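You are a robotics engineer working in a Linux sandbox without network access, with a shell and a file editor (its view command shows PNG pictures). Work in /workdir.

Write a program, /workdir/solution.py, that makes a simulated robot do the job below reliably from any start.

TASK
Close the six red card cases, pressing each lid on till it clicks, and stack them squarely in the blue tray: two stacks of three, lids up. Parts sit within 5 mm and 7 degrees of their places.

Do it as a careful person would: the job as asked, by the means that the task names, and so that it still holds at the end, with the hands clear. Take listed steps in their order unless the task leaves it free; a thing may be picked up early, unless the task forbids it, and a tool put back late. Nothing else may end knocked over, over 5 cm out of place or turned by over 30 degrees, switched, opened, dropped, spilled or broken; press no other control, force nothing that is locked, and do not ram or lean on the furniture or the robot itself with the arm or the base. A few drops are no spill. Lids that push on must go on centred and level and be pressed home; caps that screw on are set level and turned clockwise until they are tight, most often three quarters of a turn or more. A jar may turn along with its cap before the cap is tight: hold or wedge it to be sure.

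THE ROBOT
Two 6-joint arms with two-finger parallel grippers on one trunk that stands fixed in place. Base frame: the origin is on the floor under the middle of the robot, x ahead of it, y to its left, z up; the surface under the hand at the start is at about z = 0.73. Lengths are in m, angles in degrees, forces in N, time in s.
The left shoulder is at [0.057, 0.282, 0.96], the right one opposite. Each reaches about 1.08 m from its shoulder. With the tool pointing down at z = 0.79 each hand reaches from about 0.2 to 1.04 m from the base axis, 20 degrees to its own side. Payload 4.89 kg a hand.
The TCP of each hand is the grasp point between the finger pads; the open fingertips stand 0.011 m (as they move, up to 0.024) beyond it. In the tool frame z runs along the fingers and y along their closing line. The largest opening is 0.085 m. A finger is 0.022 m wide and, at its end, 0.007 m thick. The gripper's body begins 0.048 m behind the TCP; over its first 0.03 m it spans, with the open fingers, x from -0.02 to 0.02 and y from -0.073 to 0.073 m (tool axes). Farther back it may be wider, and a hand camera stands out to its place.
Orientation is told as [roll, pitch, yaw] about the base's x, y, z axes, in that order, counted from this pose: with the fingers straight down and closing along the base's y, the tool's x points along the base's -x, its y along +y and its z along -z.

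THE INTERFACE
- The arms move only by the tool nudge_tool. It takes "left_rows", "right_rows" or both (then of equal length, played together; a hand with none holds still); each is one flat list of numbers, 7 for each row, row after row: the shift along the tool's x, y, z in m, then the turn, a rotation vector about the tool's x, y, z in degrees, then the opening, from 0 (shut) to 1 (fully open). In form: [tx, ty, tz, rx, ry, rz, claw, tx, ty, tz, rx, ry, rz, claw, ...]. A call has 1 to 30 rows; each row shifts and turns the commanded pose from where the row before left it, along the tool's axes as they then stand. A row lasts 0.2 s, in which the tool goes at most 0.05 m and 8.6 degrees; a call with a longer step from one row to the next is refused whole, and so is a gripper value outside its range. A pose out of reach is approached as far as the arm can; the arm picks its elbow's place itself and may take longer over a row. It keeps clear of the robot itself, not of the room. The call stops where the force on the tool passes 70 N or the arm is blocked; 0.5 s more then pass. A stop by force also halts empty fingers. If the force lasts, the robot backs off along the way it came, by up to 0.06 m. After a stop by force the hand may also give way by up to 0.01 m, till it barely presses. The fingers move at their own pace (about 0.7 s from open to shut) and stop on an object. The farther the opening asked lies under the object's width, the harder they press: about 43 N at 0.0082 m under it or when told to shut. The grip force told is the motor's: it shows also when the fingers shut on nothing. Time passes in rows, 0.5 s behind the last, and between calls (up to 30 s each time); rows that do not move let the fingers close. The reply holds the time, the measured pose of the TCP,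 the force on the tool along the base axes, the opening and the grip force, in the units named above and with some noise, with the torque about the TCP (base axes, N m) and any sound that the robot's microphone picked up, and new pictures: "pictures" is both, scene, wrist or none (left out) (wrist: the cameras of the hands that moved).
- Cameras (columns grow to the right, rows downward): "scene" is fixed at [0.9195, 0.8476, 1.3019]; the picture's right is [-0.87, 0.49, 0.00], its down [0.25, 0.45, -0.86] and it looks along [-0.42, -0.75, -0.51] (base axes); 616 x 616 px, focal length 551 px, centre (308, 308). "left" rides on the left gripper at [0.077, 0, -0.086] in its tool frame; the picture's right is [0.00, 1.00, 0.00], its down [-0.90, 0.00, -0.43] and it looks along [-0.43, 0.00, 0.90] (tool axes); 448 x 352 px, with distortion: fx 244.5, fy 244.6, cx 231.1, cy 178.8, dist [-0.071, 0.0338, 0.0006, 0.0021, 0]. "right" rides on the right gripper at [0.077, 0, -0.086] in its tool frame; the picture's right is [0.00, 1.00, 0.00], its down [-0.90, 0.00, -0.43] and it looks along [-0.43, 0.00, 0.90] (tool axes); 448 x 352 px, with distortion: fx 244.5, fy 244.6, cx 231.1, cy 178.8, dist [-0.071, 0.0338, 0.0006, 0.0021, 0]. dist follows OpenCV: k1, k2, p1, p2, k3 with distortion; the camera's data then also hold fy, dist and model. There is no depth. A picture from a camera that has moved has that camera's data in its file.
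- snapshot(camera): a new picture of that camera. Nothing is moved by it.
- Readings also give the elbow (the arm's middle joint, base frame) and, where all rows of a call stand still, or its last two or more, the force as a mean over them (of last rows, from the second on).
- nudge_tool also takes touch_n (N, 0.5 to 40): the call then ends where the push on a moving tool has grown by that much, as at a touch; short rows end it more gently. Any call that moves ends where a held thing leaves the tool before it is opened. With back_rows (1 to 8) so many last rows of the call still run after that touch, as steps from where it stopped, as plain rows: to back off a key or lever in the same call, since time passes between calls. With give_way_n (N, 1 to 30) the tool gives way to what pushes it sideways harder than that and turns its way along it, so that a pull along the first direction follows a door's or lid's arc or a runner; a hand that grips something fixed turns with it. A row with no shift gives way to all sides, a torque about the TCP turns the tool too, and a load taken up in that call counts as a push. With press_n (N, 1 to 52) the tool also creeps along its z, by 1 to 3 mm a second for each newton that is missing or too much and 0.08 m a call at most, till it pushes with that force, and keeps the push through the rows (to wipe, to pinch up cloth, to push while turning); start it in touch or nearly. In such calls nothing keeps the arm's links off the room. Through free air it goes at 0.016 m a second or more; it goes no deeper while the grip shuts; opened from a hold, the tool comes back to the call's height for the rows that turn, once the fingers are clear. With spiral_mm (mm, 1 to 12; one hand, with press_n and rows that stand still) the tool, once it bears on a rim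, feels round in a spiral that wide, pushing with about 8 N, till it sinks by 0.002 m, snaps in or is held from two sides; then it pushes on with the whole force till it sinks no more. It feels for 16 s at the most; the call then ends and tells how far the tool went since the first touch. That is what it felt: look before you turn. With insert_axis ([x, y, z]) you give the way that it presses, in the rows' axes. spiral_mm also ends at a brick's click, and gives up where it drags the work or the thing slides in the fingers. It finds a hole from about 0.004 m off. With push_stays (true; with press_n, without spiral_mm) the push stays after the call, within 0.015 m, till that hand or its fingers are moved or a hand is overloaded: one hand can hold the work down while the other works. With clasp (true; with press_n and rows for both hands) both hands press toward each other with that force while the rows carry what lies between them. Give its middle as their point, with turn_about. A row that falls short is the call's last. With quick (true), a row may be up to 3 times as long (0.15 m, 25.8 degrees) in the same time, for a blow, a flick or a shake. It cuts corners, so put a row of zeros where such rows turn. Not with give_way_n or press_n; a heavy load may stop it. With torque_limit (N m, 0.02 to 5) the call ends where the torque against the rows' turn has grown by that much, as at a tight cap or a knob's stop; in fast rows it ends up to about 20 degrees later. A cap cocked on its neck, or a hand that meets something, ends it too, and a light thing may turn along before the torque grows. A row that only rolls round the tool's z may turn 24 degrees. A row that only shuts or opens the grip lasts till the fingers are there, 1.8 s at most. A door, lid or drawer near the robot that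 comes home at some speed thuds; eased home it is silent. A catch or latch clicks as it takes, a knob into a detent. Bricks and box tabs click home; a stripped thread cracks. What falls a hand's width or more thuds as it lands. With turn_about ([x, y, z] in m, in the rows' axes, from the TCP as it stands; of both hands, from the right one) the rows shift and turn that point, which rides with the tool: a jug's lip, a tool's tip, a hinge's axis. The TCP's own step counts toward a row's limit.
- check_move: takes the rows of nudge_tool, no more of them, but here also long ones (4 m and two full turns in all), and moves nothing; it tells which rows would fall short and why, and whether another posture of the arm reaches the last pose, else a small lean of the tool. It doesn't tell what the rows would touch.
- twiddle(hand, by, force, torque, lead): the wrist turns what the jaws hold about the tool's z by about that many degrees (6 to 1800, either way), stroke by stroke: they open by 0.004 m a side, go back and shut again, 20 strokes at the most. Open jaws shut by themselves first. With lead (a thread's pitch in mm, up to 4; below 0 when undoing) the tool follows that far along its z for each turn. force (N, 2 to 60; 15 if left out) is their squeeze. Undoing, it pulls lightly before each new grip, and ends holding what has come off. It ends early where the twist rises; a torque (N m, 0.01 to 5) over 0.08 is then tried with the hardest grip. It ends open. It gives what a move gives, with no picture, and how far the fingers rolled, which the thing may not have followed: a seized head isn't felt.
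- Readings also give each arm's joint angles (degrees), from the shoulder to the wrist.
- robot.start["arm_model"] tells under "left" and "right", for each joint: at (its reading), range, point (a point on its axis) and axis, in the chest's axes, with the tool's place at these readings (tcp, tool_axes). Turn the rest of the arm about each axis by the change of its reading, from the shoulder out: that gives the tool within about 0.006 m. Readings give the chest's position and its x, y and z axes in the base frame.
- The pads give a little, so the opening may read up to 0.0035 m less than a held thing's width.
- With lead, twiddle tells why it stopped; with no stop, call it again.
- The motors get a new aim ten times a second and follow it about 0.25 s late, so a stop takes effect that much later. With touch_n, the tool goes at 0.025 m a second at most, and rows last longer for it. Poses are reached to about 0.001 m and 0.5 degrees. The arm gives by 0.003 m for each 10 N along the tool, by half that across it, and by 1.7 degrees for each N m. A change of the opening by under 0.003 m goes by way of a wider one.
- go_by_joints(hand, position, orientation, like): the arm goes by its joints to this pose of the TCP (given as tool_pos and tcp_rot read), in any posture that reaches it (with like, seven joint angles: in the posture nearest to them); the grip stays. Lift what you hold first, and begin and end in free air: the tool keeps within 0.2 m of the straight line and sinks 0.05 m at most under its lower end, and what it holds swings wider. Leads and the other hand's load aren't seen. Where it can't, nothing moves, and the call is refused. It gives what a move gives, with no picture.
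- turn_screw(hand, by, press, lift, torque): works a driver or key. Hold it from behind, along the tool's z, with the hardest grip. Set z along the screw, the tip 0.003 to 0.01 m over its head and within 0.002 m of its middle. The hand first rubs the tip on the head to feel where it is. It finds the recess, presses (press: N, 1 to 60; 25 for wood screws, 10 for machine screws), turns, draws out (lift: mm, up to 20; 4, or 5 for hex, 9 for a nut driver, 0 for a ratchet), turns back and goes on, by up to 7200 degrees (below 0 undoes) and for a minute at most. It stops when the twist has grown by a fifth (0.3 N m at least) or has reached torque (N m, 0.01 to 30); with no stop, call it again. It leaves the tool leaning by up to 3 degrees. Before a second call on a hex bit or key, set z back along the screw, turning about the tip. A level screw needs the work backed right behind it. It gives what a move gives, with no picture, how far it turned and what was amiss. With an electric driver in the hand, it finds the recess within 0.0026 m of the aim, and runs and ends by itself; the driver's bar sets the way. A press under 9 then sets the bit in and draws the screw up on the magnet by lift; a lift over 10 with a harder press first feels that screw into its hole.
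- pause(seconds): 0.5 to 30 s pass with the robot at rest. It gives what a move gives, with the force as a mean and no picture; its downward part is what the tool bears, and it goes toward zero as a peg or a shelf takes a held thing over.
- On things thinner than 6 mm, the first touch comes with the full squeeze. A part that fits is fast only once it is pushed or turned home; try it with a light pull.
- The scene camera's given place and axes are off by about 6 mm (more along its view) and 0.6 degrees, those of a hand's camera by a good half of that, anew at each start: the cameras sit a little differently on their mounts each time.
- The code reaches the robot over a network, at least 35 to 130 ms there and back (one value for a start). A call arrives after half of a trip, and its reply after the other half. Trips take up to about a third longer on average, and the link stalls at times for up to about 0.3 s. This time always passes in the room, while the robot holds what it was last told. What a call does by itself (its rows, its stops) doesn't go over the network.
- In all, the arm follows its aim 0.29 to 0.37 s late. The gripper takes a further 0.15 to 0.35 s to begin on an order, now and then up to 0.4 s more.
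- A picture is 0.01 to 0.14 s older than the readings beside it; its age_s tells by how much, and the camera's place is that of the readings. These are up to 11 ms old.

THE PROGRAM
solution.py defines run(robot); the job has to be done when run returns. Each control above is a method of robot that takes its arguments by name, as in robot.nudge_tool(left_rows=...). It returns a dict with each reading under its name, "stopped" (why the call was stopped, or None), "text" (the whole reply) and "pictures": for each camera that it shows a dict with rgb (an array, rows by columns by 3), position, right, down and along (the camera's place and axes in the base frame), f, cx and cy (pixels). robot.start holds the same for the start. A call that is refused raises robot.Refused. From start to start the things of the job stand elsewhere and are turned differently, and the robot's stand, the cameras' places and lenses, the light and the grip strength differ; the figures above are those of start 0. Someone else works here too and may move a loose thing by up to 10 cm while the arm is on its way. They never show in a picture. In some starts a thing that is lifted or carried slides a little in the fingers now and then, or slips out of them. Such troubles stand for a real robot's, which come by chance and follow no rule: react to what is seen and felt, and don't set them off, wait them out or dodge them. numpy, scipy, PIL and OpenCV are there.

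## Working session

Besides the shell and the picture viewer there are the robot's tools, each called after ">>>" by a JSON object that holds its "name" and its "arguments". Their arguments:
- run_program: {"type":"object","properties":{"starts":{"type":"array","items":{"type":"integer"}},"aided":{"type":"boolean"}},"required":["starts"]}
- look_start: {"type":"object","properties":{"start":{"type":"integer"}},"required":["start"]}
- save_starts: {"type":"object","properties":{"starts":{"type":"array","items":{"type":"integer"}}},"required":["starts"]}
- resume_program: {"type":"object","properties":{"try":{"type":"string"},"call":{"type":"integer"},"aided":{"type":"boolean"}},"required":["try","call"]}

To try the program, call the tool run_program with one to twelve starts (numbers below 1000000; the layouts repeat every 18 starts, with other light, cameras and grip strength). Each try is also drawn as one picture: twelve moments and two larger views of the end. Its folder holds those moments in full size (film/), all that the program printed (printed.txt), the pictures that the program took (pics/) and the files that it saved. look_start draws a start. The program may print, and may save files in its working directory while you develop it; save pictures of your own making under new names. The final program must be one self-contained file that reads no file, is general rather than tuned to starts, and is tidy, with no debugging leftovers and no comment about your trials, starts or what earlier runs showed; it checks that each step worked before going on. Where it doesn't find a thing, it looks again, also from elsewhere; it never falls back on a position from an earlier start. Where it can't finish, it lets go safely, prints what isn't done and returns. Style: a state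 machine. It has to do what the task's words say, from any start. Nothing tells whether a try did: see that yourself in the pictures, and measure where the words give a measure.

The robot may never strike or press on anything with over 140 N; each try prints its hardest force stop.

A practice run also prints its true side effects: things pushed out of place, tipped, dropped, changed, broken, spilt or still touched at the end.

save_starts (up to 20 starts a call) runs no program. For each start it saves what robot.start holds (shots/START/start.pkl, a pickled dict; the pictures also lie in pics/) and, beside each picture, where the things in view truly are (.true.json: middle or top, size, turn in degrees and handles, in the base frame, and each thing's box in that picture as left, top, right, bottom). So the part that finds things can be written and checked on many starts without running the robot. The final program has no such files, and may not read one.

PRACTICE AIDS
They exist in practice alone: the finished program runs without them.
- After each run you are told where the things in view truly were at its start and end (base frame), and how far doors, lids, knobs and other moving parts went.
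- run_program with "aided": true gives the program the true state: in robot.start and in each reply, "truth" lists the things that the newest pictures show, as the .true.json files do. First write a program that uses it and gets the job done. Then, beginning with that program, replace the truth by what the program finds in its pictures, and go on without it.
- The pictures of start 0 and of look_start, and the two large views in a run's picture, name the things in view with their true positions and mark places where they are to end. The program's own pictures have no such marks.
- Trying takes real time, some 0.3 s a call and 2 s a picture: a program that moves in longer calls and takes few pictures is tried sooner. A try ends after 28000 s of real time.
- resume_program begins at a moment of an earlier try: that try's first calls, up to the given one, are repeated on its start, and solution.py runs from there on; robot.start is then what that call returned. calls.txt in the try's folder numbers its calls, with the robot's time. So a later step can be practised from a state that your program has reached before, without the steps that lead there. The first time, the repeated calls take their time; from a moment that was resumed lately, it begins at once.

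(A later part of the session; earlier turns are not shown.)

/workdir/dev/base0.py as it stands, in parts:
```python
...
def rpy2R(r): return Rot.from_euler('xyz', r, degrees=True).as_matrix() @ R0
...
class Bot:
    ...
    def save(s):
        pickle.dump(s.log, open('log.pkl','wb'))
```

```bash
cd /workdir; cat > dev/mont.py <<'EOF'
import pickle,sys,numpy as np
from PIL import Image, ImageDraw
L=pickle.load(open(sys.argv[1]+'/log.pkl','rb'))
L=[l for l in L if l[1]!='scene']
n=4
W=Image.new('RGB',(448*n,352*((len(L)+n-1)//n)))
for i,(t,c,r,l) in enumerate(L):
    im=Image.fromarray(r['pictures'][c]['rgb']); ImageDraw.Draw(im).text((3,3),f'{i} {t}',fill=(255,255,0))
    W.paste(im,(448*(i%n),352*(i//n)))
W.save('w.png')
EOF
d=$(ls -d runs/* | tail -1); cut -c1-260 $d/printed.txt; python3 dev/mont.py $d
```

```text
move left t 3.2 pos [0.7538 0.2577 0.8006] err mm [ 0.8 -0.3  0.6] rot err [-0.01  0.2  -0.1 ] F [-0.2, -0.5, 0.4] T [0.01, 0.03, 0.0] open 0.0853 0.0 None None
raw [0 0 0 0 0 0] 1 {} t 4.1 [0.7538, 0.2579, 0.8005] [0.1, 0.0, 91.8] [0.2, -0.3, 0.0] [-0.01, 0.02, 0.02] 0.0853 None []
raw [0 0 0 0 0 0] 1 {} t 5.1 [0.7538, 0.2579, 0.8005] [0.1, 0.0, 91.8] [0.1, -0.2, 0.4] [-0.03, -0.01, 0.02] 0.0853 None []
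raw [0 0 0 0 0 0] 1 {} t 6.0 [0.7538, 0.2579, 0.8005] [0.1, 0.0, 91.8] [-0.6, 0.0, -0.4] [-0.01, -0.01, -0.03] 0.0853 None []
pause [0.7538, 0.2579, 0.8005] [0.1, 0.0, 91.8]
pause [0.7538, 0.2579, 0.8005] [0.1, 0.0, 91.8]
raw [0.3 0.  0.  0.  0.  0. ] 1 {} t 9.1 [0.7538, 0.2579, 0.8005] [0.1, 0.0, 91.8] [-1.1, 0.2, -0.2] [0.01, 0.04, 0.01] 0.0853 None []
raw [0.3 0.  0.  0.  0.  0. ] 1 {} t 10.1 [0.7536, 0.2571, 0.7997] [0.1, 0.0, 91.8] [0.2, -1.0, 0.0] [0.0, -0.02, -0.01] 0.0853 None []
raw [0.3 0.  0.  0.  0.  0. ] 1 {} t 11.0 [0.7535, 0.2571, 0.7996] [0.1, 0.0, 91.8] [-0.3, 0.4, 0.1] [0.0, 0.02, -0.02] 0.0853 None []
raw [0.3 0.  0.  0.  0.  0. ] 1 {} t 12.0 [0.7535, 0.2571, 0.7996] [0.1, 0.0, 91.8] [-0.6, -0.5, -0.3] [-0.01, -0.01, -0.01] 0.0853 None []
raw [0.3 0.  0.  0.  0.  0. ] 1 {} t 12.9 [0.7535, 0.2571, 0.7996] [0.1, 0.0, 91.8] [0.4, 0.4, -0.4] [0.01, -0.01, 0.02] 0.0853 None []
raw [-0.3  0.   0.   0.   0.   0. ] 4 {} t 14.5 [0.7544, 0.2565, 0.7995] [0.1, 0.0, 91.8] [-0.2, 0.3, 1.4] [-0.02, -0.03, 0.0] 0.0853 None []
raw [-0.3  0.   0.   0.   0.   0. ] 4 {} t 16.0 [0.7544, 0.2565, 0.7996] [0.1, 0.0, 91.8] [0.0, 0.6, -0.6] [-0.01, 0.02, -0.01] 0.0853 None []
raw [-0.3  0.   0.   0.   0.   0. ] 4 {} t 17.6 [0.7538, 0.258, 0.7998] [0.1, 0.0, 91.8] [1.0, -0.2, 0.9] [0.02, 0.0, -0.01] 0.0853 None []
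raw [-0.3  0.   0.   0.   0.   0. ] 4 {} t 19.1 [0.7538, 0.258, 0.7997] [0.1, 0.0, 91.8] [0.2, -0.4, -0.2] [-0.02, -0.02, 0.04] 0.0853 None []
raw [-0.3  0.   0.   0.   0.   0. ] 4 {} t 20.7 [0.7538, 0.258, 0.7997] [0.1, 0.0, 91.8] [0.3, -0.2, -0.5] [-0.01, -0.01, -0.02] 0.0853 None []
raw [0. 0. 2. 0. 0. 0.] 1 {} t 21.6 [0.7531, 0.258, 0.7976] [0.1, 0.0, 91.8] [-0.6, 0.4, 0.0] [0.01, 0.05, 0.01] 0.0853 None []
raw [0. 0. 2. 0. 0. 0.] 1 {} t 22.6 [0.7532, 0.2582, 0.7956] [0.1, 0.0, 91.8] [-0.3, -0.3, -0.4] [0.04, 0.0, -0.01] 0.0853 None []
raw [0. 0. 2. 0. 0. 0.] 1 {} t 23.5 [0.7531, 0.2583, 0.7935] [0.1, 0.0, 91.8] [0.1, -0.4, 0.4] [0.02, 0.01, 0.03] 0.0853 None []
raw [0. 0. 2. 0. 0. 0.] 1 {} t 24.5 [0.7531, 0.2582, 0.7913] [0.1, 0.0, 91.8] [-0.2, 0.3, -0.1] [-0.01, 0.02, -0.01] 0.0853 None []
move left t 25.4 pos [0.7532 0.2583 0.7903] err mm [0.2 0.3 0.3] rot err [-0.   0.1  0.3] F [-0.1, -0.9, 0.2] T [0.01, 0.04, -0.01] open 0.0853 0.1 None None
move left t 26.9 pos [0.7515 0.2577 0.763 ] err mm [-1.5 -0.3  1. ] rot err [-0.29 -0.31 -0.2 ] F [0.2, 0.3, -1.0] T [0.0, 0.02, 0.02] open 0.0853 0.0 None None
grip left 0 t 29.0 [0.7515 0.2576 0.7633] 0.0801 27.8 F [-0.1, -0.4, -0.1] None None
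   TRUE {'name': 'red case lid', 'centre': [0.752, 0.258, 0.753], 'yaw': 92.0, 'tilt': 0, 'foot_top_z': [0.742, 0.764]}
move left t 30.2 pos [0.7548 0.2582 0.8198] err mm [ 1.8  0.2 -0.2] rot err [0.4  0.02 0.3 ] F [-0.8, 0.3, -0.1] T [-0.02, -0.02, -0.01] open 0.0801 27.9 None None
   TRUE {'name': 'red case lid', 'centre': [0.755, 0.259, 0.809], 'yaw': 92.0, 'tilt': 1, 'foot_top_z': [0.797, 0.821]}
move left t 31.8 pos [0.7556 0.4159 0.82  ] err mm [ 2.6 -1.1  0. ] rot err [-0.1   0.01 -0.2 ] F [0.1, 0.0, 0.0] T [-0.02, -0.03, 0.0] open 0.0801 27.8 None None
move left t 32.8 pos [0.752  0.4189 0.7903] err mm [-1.   1.9  0.3] rot err [-0.1   0.01 -0.2 ] F [-0.9, 0.3, 0.0] T [-0.02, 0.02, 0.03] open 0.0801 27.8 None None
   TRUE {'name': 'red case base', 'centre': [0.753, 0.417, 0.753], 'yaw': 87.0, 'tilt': 0, 'foot_top_z': [0.742, 0.764]}
   TRUE {'name': 'red case lid', 'centre': [0.752, 0.419, 0.78], 'yaw': 87.0, 'tilt': 0, 'foot_top_z': [0.768, 0.791]}
raw [ 0.  0. 30.  0.  0.  0.] 15 {'touch_n': 4} t 34.5 [0.7509, 0.4182, 0.7858] [-0.2, 0.3, 86.8] [0.1, 0.1, 1.5] [0.04, -0.01, -0.01] 0.0801 stopped in row 5 (left hand): the force on the tool changed by as much as was asked; the commanded pose now lies on th
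   TRUE {'name': 'red case base', 'centre': [0.753, 0.417, 0.753], 'yaw': 87.0, 'tilt': 0, 'foot_top_z': [0.742, 0.764]}
   TRUE {'name': 'red case lid', 'centre': [0.751, 0.419, 0.775], 'yaw': 87.0, 'tilt': 0, 'foot_top_z': [0.764, 0.786]}
raw [ 0.  0. 15.  0.  0.  0.] 15 {'touch_n': 10} t 36.5 [0.7509, 0.4177, 0.7857] [-0.3, 0.4, 86.8] [0.4, -1.6, 1.7] [0.03, 0.01, 0.01] 0.0801 stopped in row 7 (left hand): the force on the tool changed by as much as was asked; the commanded pose now lies on th
   TRUE {'name': 'red case base', 'centre': [0.753, 0.417, 0.753], 'yaw': 87.0, 'tilt': 0, 'foot_top_z': [0.742, 0.764]}
   TRUE {'name': 'red case lid', 'centre': [0.751, 0.418, 0.775], 'yaw': 87.0, 'tilt': 0, 'foot_top_z': [0.764, 0.787]}
raw [ 0.  0. 15.  0.  0.  0.] 15 {'touch_n': 10} t 38.5 [0.751, 0.4178, 0.7859] [0.0, 0.3, 87.3] [-0.1, 0.4, 2.2] [-0.06, -0.12, -0.01] 0.0801 stopped in row 7 (left hand): the force on the tool changed by as much as was asked; the commanded pose now lies on t
   TRUE {'name': 'red case base', 'centre': [0.753, 0.417, 0.753], 'yaw': 87.0, 'tilt': 0, 'foot_top_z': [0.742, 0.765]}
   TRUE {'name': 'red case lid', 'centre': [0.751, 0.418, 0.776], 'yaw': 87.0, 'tilt': 0, 'foot_top_z': [0.764, 0.787]}
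raw [ 0.  0. 15.  0.  0.  0.] 15 {'touch_n': 10} t 40.6 [0.7509, 0.4178, 0.7858] [0.0, 0.3, 87.3] [-0.7, 0.1, 2.4] [-0.07, -0.1, 0.02] 0.0801 stopped in row 7 (left hand): the force on the tool changed by as much as was asked; the commanded pose now lies on th
   TRUE {'name': 'red case base', 'centre': [0.753, 0.417, 0.753], 'yaw': 87.0, 'tilt': 0, 'foot_top_z': [0.742, 0.765]}
   TRUE {'name': 'red case lid', 'centre': [0.751, 0.418, 0.776], 'yaw': 87.0, 'tilt': 0, 'foot_top_z': [0.764, 0.787]}
raw [0 0 0 0 0 0] 10 {'press_n': 40} t 43.5 [0.7514, 0.4172, 0.755] [0.0, 0.0, 87.3] [-5.5, -0.6, 32.3] [-0.04, -0.79, 0.07] 0.0801 None ['heard: snap']
   TRUE {'name': 'red case base', 'centre': [0.751, 0.417, 0.753], 'yaw': 87.0, 'tilt': 0, 'foot_top_z': [0.742, 0.764]}
   TRUE {'name': 'red case lid', 'centre': [0.751, 0.417, 0.756], 'yaw': 87.0, 'tilt': 0, 'foot_top_z': [0.745, 0.767]}
grip left 1 t 45.7 [0.7516 0.4172 0.7552] 0.0853 0.0 F [0.1, 0.4, -0.1] None None
move left t 46.9 pos [0.7508 0.4172 0.8048] err mm [ -2.2   0.2 -15.2] rot err [-0.01 -0.1  -0.3 ] F [-0.9, 0.2, -0.2] T [0.0, 0.0, 0.0] open 0.0853 0.0 None None
   TRUE {'name': 'red case base', 'centre': [0.751, 0.417, 0.753], 'yaw': 87.0, 'tilt': 0, 'foot_top_z': [0.742, 0.764]}
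   TRUE {'name': 'red case lid', 'centre': [0.751, 0.417, 0.756], 'yaw': 87.0, 'tilt': 0, 'foot_top_z': [0.745, 0.767]}
move left t 49.9 pos [0.7535 0.4164 0.8002] err mm [ 0.5 -0.6  0.2] rot err [-0.1 -0.   0.1] F [-0.9, -0.4, -0.2] T [-0.02, 0.0, -0.03] open 0.0853 0.0 None None
   TRUE {'name': 'red case base', 'centre': [0.751, 0.417, 0.753], 'yaw': 87.0, 'tilt': 0, 'foot_top_z': [0.742, 0.764]}
   TRUE {'name': 'red case lid', 'centre': [0.751, 0.417, 0.756], 'yaw': 87.0, 'tilt': 0, 'foot_top_z': [0.745, 0.767]}
```

View /workdir/w.png

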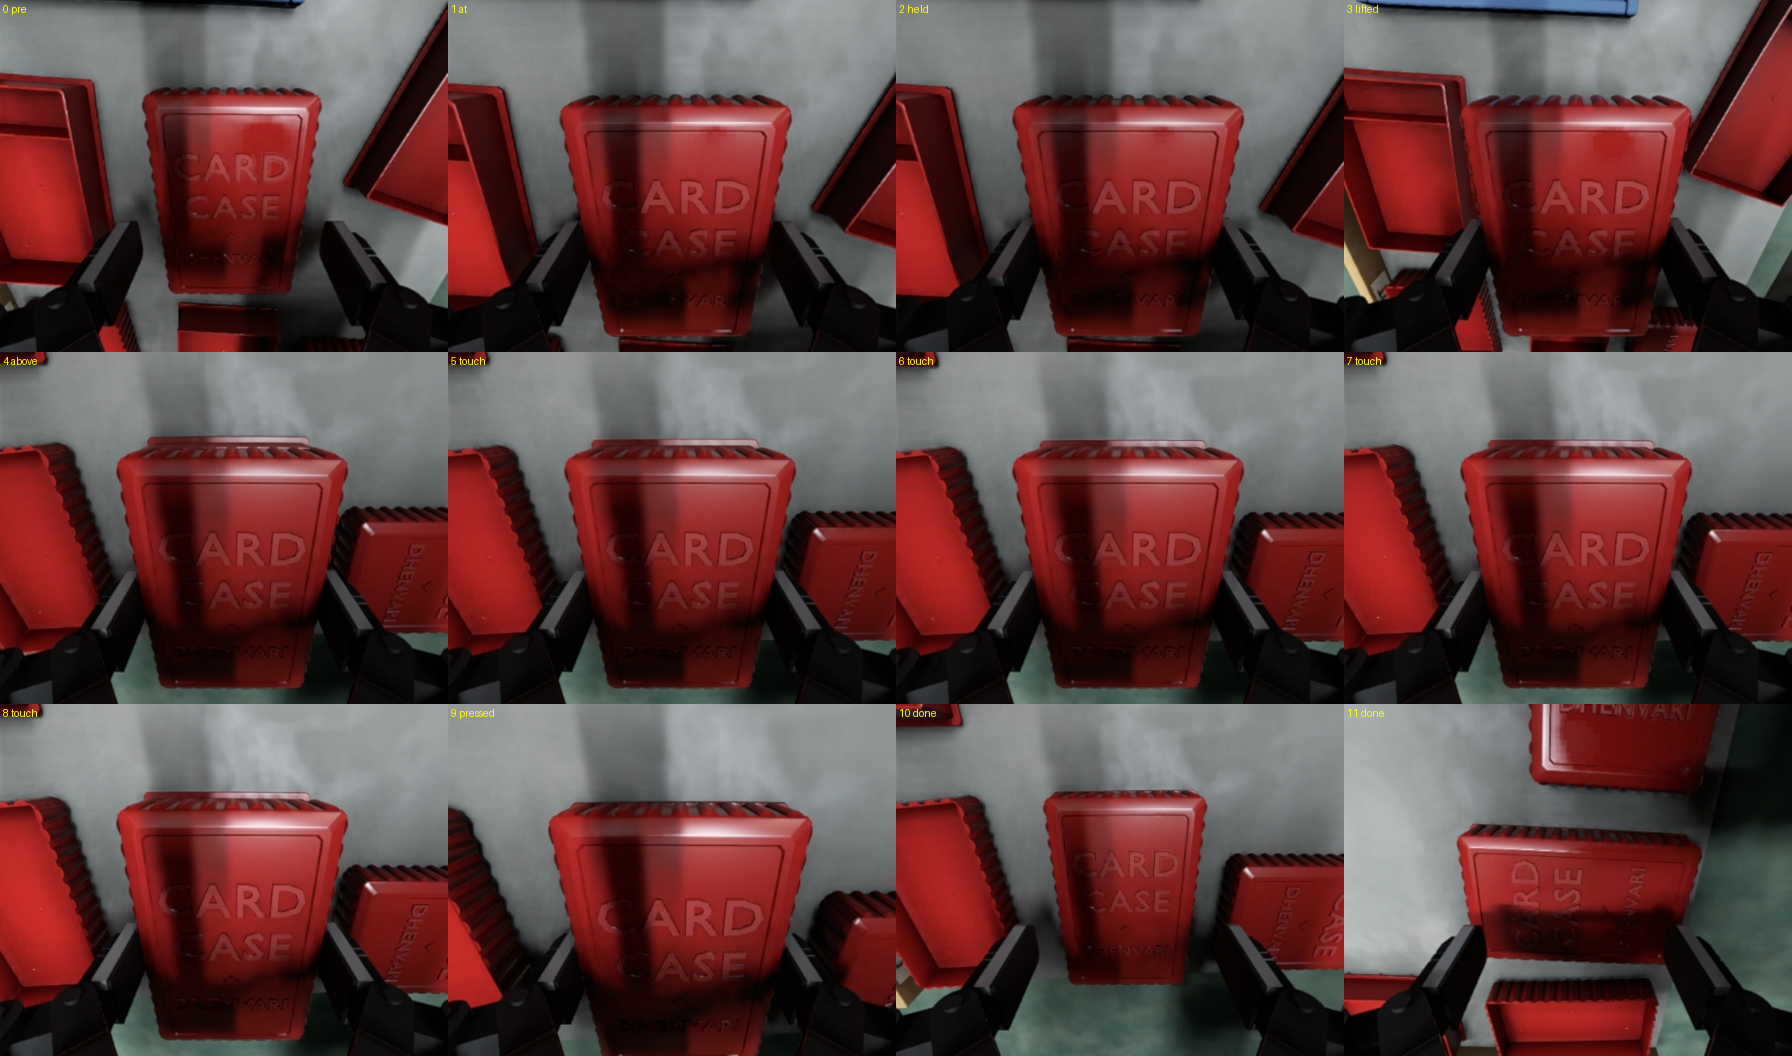

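```bash
cd /workdir; cat > dev/chk.py <<'EOF'
import sys; sys.path.insert(0,'dev')
from base0 import *
for d in ('runs/003_start13',):
  L=pickle.load(open(d+'/log.pkl','rb'))
  for t,c,r,l in L:
    if c=='scene': continue
    p=r['pictures'][c]; R=rpy2R(l[c+'_tcp_rot']); C=np.stack([p['right'],p['down'],p['along']],1)
    print(t,l[c+'_tcp_rot'],(R.T@(p['position']-l[c+'_tool_pos'])*1000).round(1),Rot.from_matrix(R.T@C).as_euler('xyz',degrees=True).round(2),p['age_s'])
from PIL import Image
W=Image.new('RGB',(1800,1400))
for k,(i,box) in enumerate(((3,(130,60,355,300)),(8,(110,60,335,300)),(13,(110,60,335,300)),(1,(120,80,345,240)))):
    im=Image.fromarray(L[i][2]['pictures']['left']['rgb']).crop(box)
    a=(np.array(im)/255.)**0.6*255
    im=Image.fromarray(a.astype(np.uint8)).resize((im.width*3,im.height*3),Image.BICUBIC)
    W.paste(im,((k%2)*700,(k//2)*730))
W.crop((0,0,1400,1460)).save('z.png')
EOF
python3 dev/chk.py
```

```text
s [0.0, 0.0, 0.0] [ 76.7  -0.2 -87.2] [-25.4   -0.1   89.97] 0.026
base [0.0, 0.0, 0.0] [ 77.2   0.  -87.3] [-25.43  -0.11  89.96] 0.045
base [0.0, 0.0, 90.0] [ 76.9   0.1 -87.5] [-25.44   0.11  90.02] 0.038
base [0.0, 0.0, 90.0] [ 76.6   0.4 -87.2] [-25.44   0.13  90.02] 0.038
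base [0.3, 0.3, -90.1] [ 76.8  -0.3 -87.5] [-2.556e+01 -2.000e-02  8.995e+01] 0.018
base [0.3, 0.0, 0.0] [ 77.2  -0.1 -87.4] [-2.542e+01 -2.000e-02  8.998e+01] 0.045
lid [-0.1, 0.2, 0.0] [ 76.8  -0.1 -87.1] [-2.546e+01 -6.000e-02  8.999e+01] 0.022
lid [-0.2, -0.1, 89.9] [ 76.8  -0.  -87.6] [-2.539e+01  5.000e-02  8.996e+01] 0.028
lid [0.0, 0.4, 90.4] [ 76.7  -0.1 -87.2] [-25.46   0.11  89.96] 0.039
lid [0.0, 0.1, 173.0] [ 76.8  -0.2 -87.5] [-25.52   0.12  90.01] 0.046
lid [-0.1, -0.3, -0.1] [ 76.7  -0.1 -87.4] [-2.547e+01 -4.000e-02  9.004e+01] 0.039
ulid [0.1, 0.2, 0.3] [ 77.1  -0.  -87.4] [-25.45  -0.09  89.95] 0.025
ulid [0.1, -0.2, 89.9] [ 77.1   0.1 -87.5] [-2.545e+01  6.000e-02  9.001e+01] 0.032
ulid [0.1, -0.2, 89.9] [ 76.9   0.2 -87.5] [-2.545e+01  6.000e-02  9.002e+01] 0.042
ulid [0.1, -0.1, -89.9] [ 76.9   0.1 -87.4] [-2.554e+01 -8.000e-02  9.001e+01] 0.035
ulid [0.0, 0.2, -0.1] [ 77.1   0.5 -87.2] [-2.542e+01 -9.000e-02  9.004e+01] 0.019
tray [0.1, -0.2, 0.0] [ 76.9   0.1 -87.5] [-2.541e+01 -1.000e-02  9.000e+01] 0.033
tray [0.0, 0.0, 89.8] [ 77.    0.  -87.1] [-25.42   0.09  89.98] 0.04
tray [0.0, 0.0, 89.9] [ 76.9   0.2 -87.2] [-25.4    0.11  90.06] 0.04
tray [-0.2, 0.0, -89.9] [ 77.   -0.2 -87.2] [-2.558e+01 -3.000e-02  8.997e+01] 0.043
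tray [-0.3, 0.0, 0.3] [ 76.7  -0.1 -87.3] [-2.544e+01 -5.000e-02  9.003e+01] 0.03
```

View /workdir/z.png

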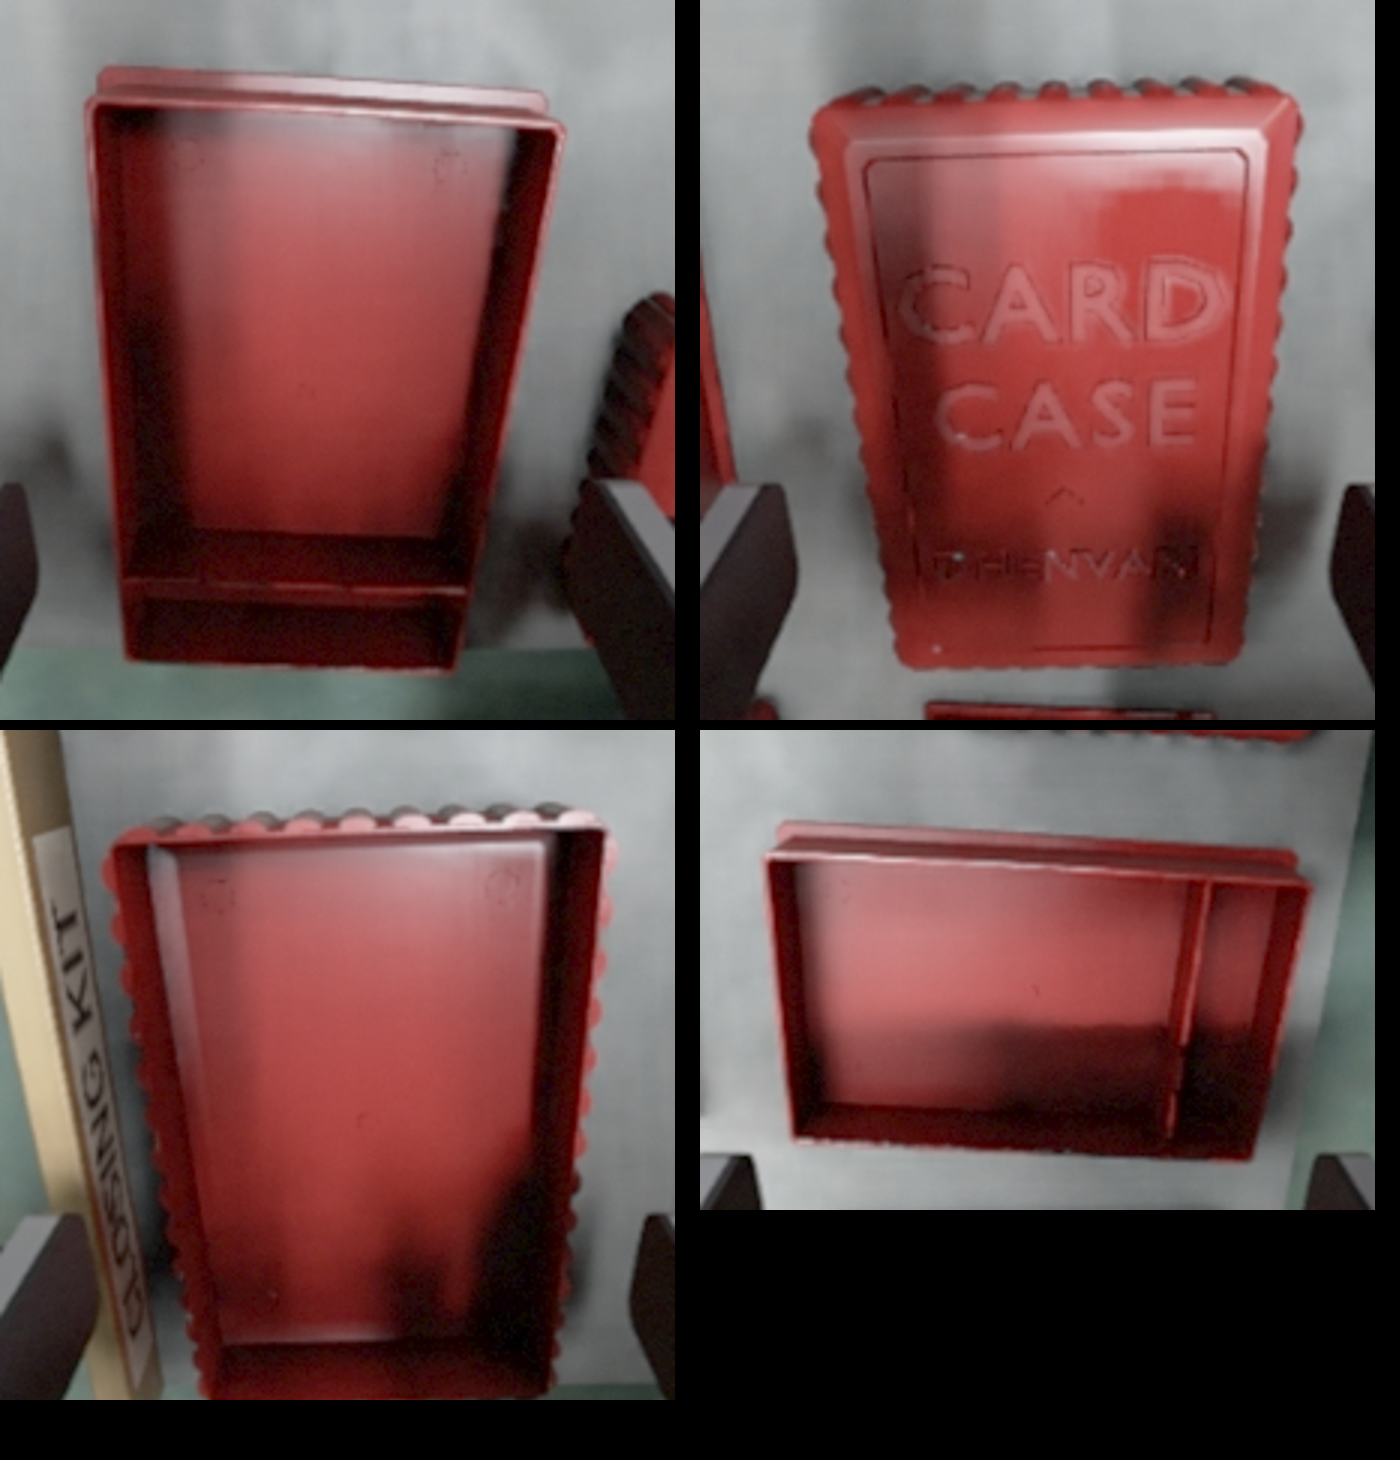

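```bash
cd /workdir; cat > dev/base1.py <<'EOF'
import math, pickle, time
import numpy as np
from scipy.spatial.transform import Rotation as Rot

R0 = np.diag([-1.0, 1.0, -1.0])
def rpy2R(r): return Rot.from_euler('xyz', r, degrees=True).as_matrix() @ R0
def R2rpy(R): return Rot.from_matrix(R @ R0).as_euler('xyz', degrees=True)
def Rz(a): return Rot.from_euler('z', a, degrees=True).as_matrix()
def Ry(a): return Rot.from_euler('y', a, degrees=True).as_matrix()
def Rx(a): return Rot.from_euler('x', a, degrees=True).as_matrix()
def down(yaw, tilt=0): return Rz(yaw) @ R0 @ Ry(tilt)

class Bot:
    def __init__(s, robot):
        s.r = robot; s.last = robot.start; s.log = []; s.quiet=False
        s.claw = {h: min(1.0, robot.start[h+'_opening']/0.085) for h in ('left','right')}
        s.cmd = {h: s.pose(h) for h in ('left','right')}
    def pose(s, h):
        return np.array(s.last[h+'_tool_pos']), rpy2R(s.last[h+'_tcp_rot'])
    def move(s, h, p, R, claw=None, step=0.045, turn=8.0, **kw):
        p0, Q0 = s.cmd[h]
        p = np.array(p, float)
        if claw is not None: s.claw[h] = claw
        rv = Rot.from_matrix(Q0.T @ R).as_rotvec(degrees=True)
        n = max(1, math.ceil(np.linalg.norm(p-p0)/step), math.ceil(np.linalg.norm(rv)/turn))
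        rows = []
        for i in range(n):
            Ri = Q0 @ Rot.from_rotvec(rv*i/n, degrees=True).as_matrix()
            rows.append(list(Ri.T @ (p-p0)/n) + list(rv/n) + [s.claw[h]])
        for i in range(0, len(rows), 30):
            r = s.last = s.r.nudge_tool(**{h+'_rows': [float(v) for r in rows[i:i+30] for v in r]}, **kw)
        q, Q = s.pose(h)
        s.cmd[h] = (p, R)
        if r['stopped'] or 'press_n' in kw or np.linalg.norm(q-p)>0.02: s.cmd[h] = (q, Q)
        if not s.quiet or r['stopped']: print(h[0], 't', r['time'], q, 'err', ((q-p)*1000).round(1), Rot.from_matrix(Q@R.T).as_rotvec(degrees=True).round(1), 'F', r[h+'_force'], 'T', r[h+'_wrist_torque'], r[h+'_opening'], r[h+'_gripper_force'], (r['stopped'] or '')[:70], [l for l in r['text'].split('\n') if not l.startswith(('left','right','chest','time','stopped'))])
        return r
    def grip(s, h, c, **kw):
        return s.move(h, *s.cmd[h], claw=c, **kw)
    def snap(s, cam, tag=''):
        r = s.r.snapshot(camera=cam)
        s.log.append((tag, cam, r, dict(s.last, pictures=None)))
        return r
    def save(s):
        pickle.dump(s.log, open('log.pkl','wb'))
def tr(r, x, y, rad=0.04):
    print('   TRUE', [(t['name'][9:], t['centre'], t['yaw'], t['tilt'], t['foot_top_z']) for t in r['truth'] if 'case' in t['name'] and math.hypot(t['centre'][0]-x, t['centre'][1]-y) < rad])
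EOF
cat > dev/e3.py <<'EOF'
def run(robot):
    b = Bot(robot)
    h='left'
    b.move(h,[0.753,0.258,0.80],down(-88))
    b.move(h,[0.753,0.258,0.762],down(-88),step=0.01)
    b.grip(h,0)
    b.move(h,[0.753,0.258,0.82],down(-88))
    b.move(h,[0.753,0.417,0.82],down(0))
    b.move(h,[0.753,0.417,0.82],down(87))
    r=b.move(h,[0.753,0.417,0.79],down(87))
    r=b.snap(h,'above'); tr(r,0.753,0.417)
    for dx,dy in ((0,0),(0,0.001),(0,0.002),(0,-0.001),(0,-0.002),(0.001,0),(0.002,0),(-0.001,0),(-0.002,0)):
        print('OFFSET',dx,dy)
        b.move(h,[0.753+dx,0.417+dy,0.789],down(87))
        b.move(h,[0.753+dx,0.417+dy,0.783],down(87),step=0.002)
        r=b.move(h,[0.753+dx,0.417+dy,0.779],down(87),step=0.002,pictures='wrist'); tr(r,0.753,0.417)
        b.move(h,[0.753+dx,0.417+dy,0.789],down(87),step=0.004)
    print('DOWN')
    b.move(h,[0.753,0.417,0.789],down(87))
    for z in np.arange(0.785,0.752,-0.0015):
        r=b.move(h,[0.753,0.417,z],down(87))
    r=b.snap(h,'pressed'); tr(r,0.753,0.417)
    b.save()
EOF
cat dev/base1.py dev/e3.py > solution.py
```

```text
(no output)
```

>>> {"name": "run_program", "arguments": {"starts": [13], "aided": true}}

```text
start 13: the program ran to its end; ended at 85 s after 69 calls; force stops 0; side effects: batch lid is still touched; picture: runs/005_start13/film.png
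truly, at the start (base frame, m): red case base middle [0.632, 0.198, 0.753], turned -107.0 degrees; red case base middle [0.753, 0.417, 0.753], turned 87.0 degrees; red case base middle [0.866, 0.255, 0.753], turned -92.0 degrees; red case base middle [0.64, -0.307, 0.753], turned -93.0 degrees; red case base middle [0.754, -0.148, 0.753], turned 94.0 degrees; red case base middle [0.866, -0.305, 0.753], turned -88.0 degrees; red case lid middle [0.627, 0.438, 0.753], turned -3.0 degrees; red case lid middle [0.753, 0.258, 0.753], turned 92.0 degrees; red case lid middle [0.867, 0.415, 0.753], turned -88.0 degrees; red case lid middle [0.639, -0.148, 0.753], turned -88.0 degrees; red case lid middle [0.753, -0.307, 0.753], turned -93.0 degrees; red case lid middle [0.868, -0.145, 0.753], turned 88.0 degrees; closing kit board middle [0.758, 0.055, 0.748], turned -90.0 degrees; stacking tray middle [0.798, 0.055, 0.749], turned -90.0 degrees
truly, at the end (base frame, m): red case base middle [0.632, 0.198, 0.753], turned -107.0 degrees; red case base middle [0.754, 0.415, 0.753], turned 87.0 degrees; red case base middle [0.866, 0.255, 0.753], turned -92.0 degrees; red case base middle [0.64, -0.307, 0.753], turned -93.0 degrees; red case base middle [0.754, -0.148, 0.753], turned 94.0 degrees; red case base middle [0.866, -0.305, 0.753], turned -88.0 degrees; red case lid middle [0.627, 0.438, 0.753], turned -3.0 degrees; red case lid middle [0.755, 0.419, 0.765], turned -93.0 degrees; red case lid middle [0.867, 0.415, 0.753], turned -88.0 degrees; red case lid middle [0.639, -0.148, 0.753], turned -88.0 degrees; red case lid middle [0.753, -0.307, 0.753], turned -93.0 degrees; red case lid middle [0.868, -0.145, 0.753], turned 88.0 degrees; closing kit board middle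 [0.758, 0.055, 0.748], turned -90.0 degrees; stacking tray middle [0.798, 0.055, 0.749], turned -90.0 degrees; orange polishing cloth middle [1.166, 0.501, 0.751]
 0.4169 0.7821] err [ 0.4 -0.1  3.1] [-0.6 -0.1 -0.1] F [-1.0, 0.4, 5.6] T [-0.34, 0.06, -0.03] 0.0798 28.3  []
l t 68.4 [0.7533 0.4172 0.7805] err [0.3 0.2 3. ] [-0.6 -0.1 -0.1] F [-0.7, 1.4, 6.0] T [-0.34, 0.01, -0.05] 0.0798 27.6  []
l t 69.3 [0.7537 0.4174 0.7786] err [0.7 0.4 2.6] [-0.6 -0.1 -0.1] F [-0.5, 1.4, 6.0] T [-0.39, 0.05, -0.04] 0.0798 27.6  []
l t 70.3 [0.7541 0.4174 0.7773] err [1.1 0.4 2.8] [-0.6 -0.1 -0.1] F [0.4, -0.4, 5.3] T [-0.34, 0.0, -0.01] 0.0798 27.9  []
l t 71.2 [0.7533 0.4172 0.7762] err [0.3 0.2 3.2] [-0.6 -0.1  0.1] F [1.0, 0.0, 6.7] T [-0.38, 0.08, 0.06] 0.0798 27.7  []
l t 72.2 [0.7534 0.4174 0.7737] err [0.4 0.4 2.2] [-0.7 -0.1 -0.1] F [-0.7, 0.4, 7.1] T [-0.32, 0.09, -0.03] 0.0798 27.7  []
l t 73.1 [0.7537 0.4174 0.7733] err [0.7 0.4 3.3] [-0.5 -0.1 -0.1] F [-1.4, -0.8, 9.6] T [-0.32, 0.1, -0.01] 0.0798 28.0  []
l t 74.1 [0.7538 0.4174 0.7733] err [0.8 0.4 4.8] [-0.5 -0.1  0. ] F [-0.9, 1.9, 10.3] T [-0.27, 0.09, -0.03] 0.0798 27.8  []
l t 75.0 [0.7541 0.4172 0.7733] err [1.1 0.2 6.3] [-0.4 -0.1  0. ] F [-2.0, 0.3, 14.8] T [-0.18, 0.22, 0.03] 0.0798 27.3  []
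l t 76.0 [0.7542 0.4173 0.7733] err [1.2 0.3 7.8] [-0.3 -0.1  0. ] F [0.0, 1.3, 15.3] T [-0.19, 0.18, 0.0] 0.0798 28.0  []
l t 76.9 [0.7543 0.4174 0.7733] err [1.3 0.4 9.3] [-0.2 -0.1  0. ] F [-1.1, -1.9, 18.2] T [-0.17, 0.2, 0.02] 0.0798 28.8  []
l t 77.9 [0.7544 0.4176 0.7729] err [ 1.4  0.6 10.4] [-0.  -0.3  0. ] F [-0.8, 1.3, 21.9] T [-0.05, 0.16, -0.03] 0.0798 27.6  []
l t 78.8 [0.7546 0.4174 0.7719] err [ 1.6  0.4 10.9] [ 0.2 -0.4 -0. ] F [-0.8, 0.1, 21.1] T [0.07, 0.07, 0.06] 0.0798 27.9  []
l t 79.8 [0.7545 0.4178 0.7704] err [ 1.5  0.8 10.9] [ 0.2 -0.4 -0. ] F [-1.9, 1.0, 22.5] T [0.0, 0.18, -0.02] 0.0798 27.9  []
l t 80.7 [0.7545 0.4176 0.7688] err [ 1.5  0.6 10.8] [ 0.2 -0.4 -0. ] F [-0.6, 3.4, 20.1] T [0.1, -0.02, 0.07] 0.0798 27.9  []
l t 81.7 [0.7546 0.4176 0.7669] err [ 1.6  0.6 10.4] [ 0.1 -0.2 -0. ] F [-3.0, 0.4, 22.1] T [0.0, 0.21, -0.05] 0.0798 27.7  []
l t 82.6 [0.7545 0.4174 0.7655] err [ 1.5  0.4 10.5] [ 0.2 -0.3 -0. ] F [-1.7, 1.9, 22.6] T [0.06, 0.23, 0.01] 0.0798 27.8  []
l t 83.6 [0.7545 0.4173 0.7636] err [ 1.5  0.3 10.1] [ 0.3 -0.3 -0. ] F [-2.0, 0.0, 22.5] T [0.13, 0.14, 0.0] 0.0798 27.4  []
l t 84.5 [0.7546 0.4174 0.7621] err [ 1.6  0.4 10.1] [ 0.2 -0.3 -0. ] F [-1.8, 0.5, 22.5] T [0.04, 0.13, 0.05] 0.0798 27.5  []
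   TRUE [('base', [0.754, 0.415, 0.753], 87.0, 0, [0.742, 0.764]), ('lid', [0.755, 0.419, 0.765], -93.0, 9, [0.744, 0.786])]
```

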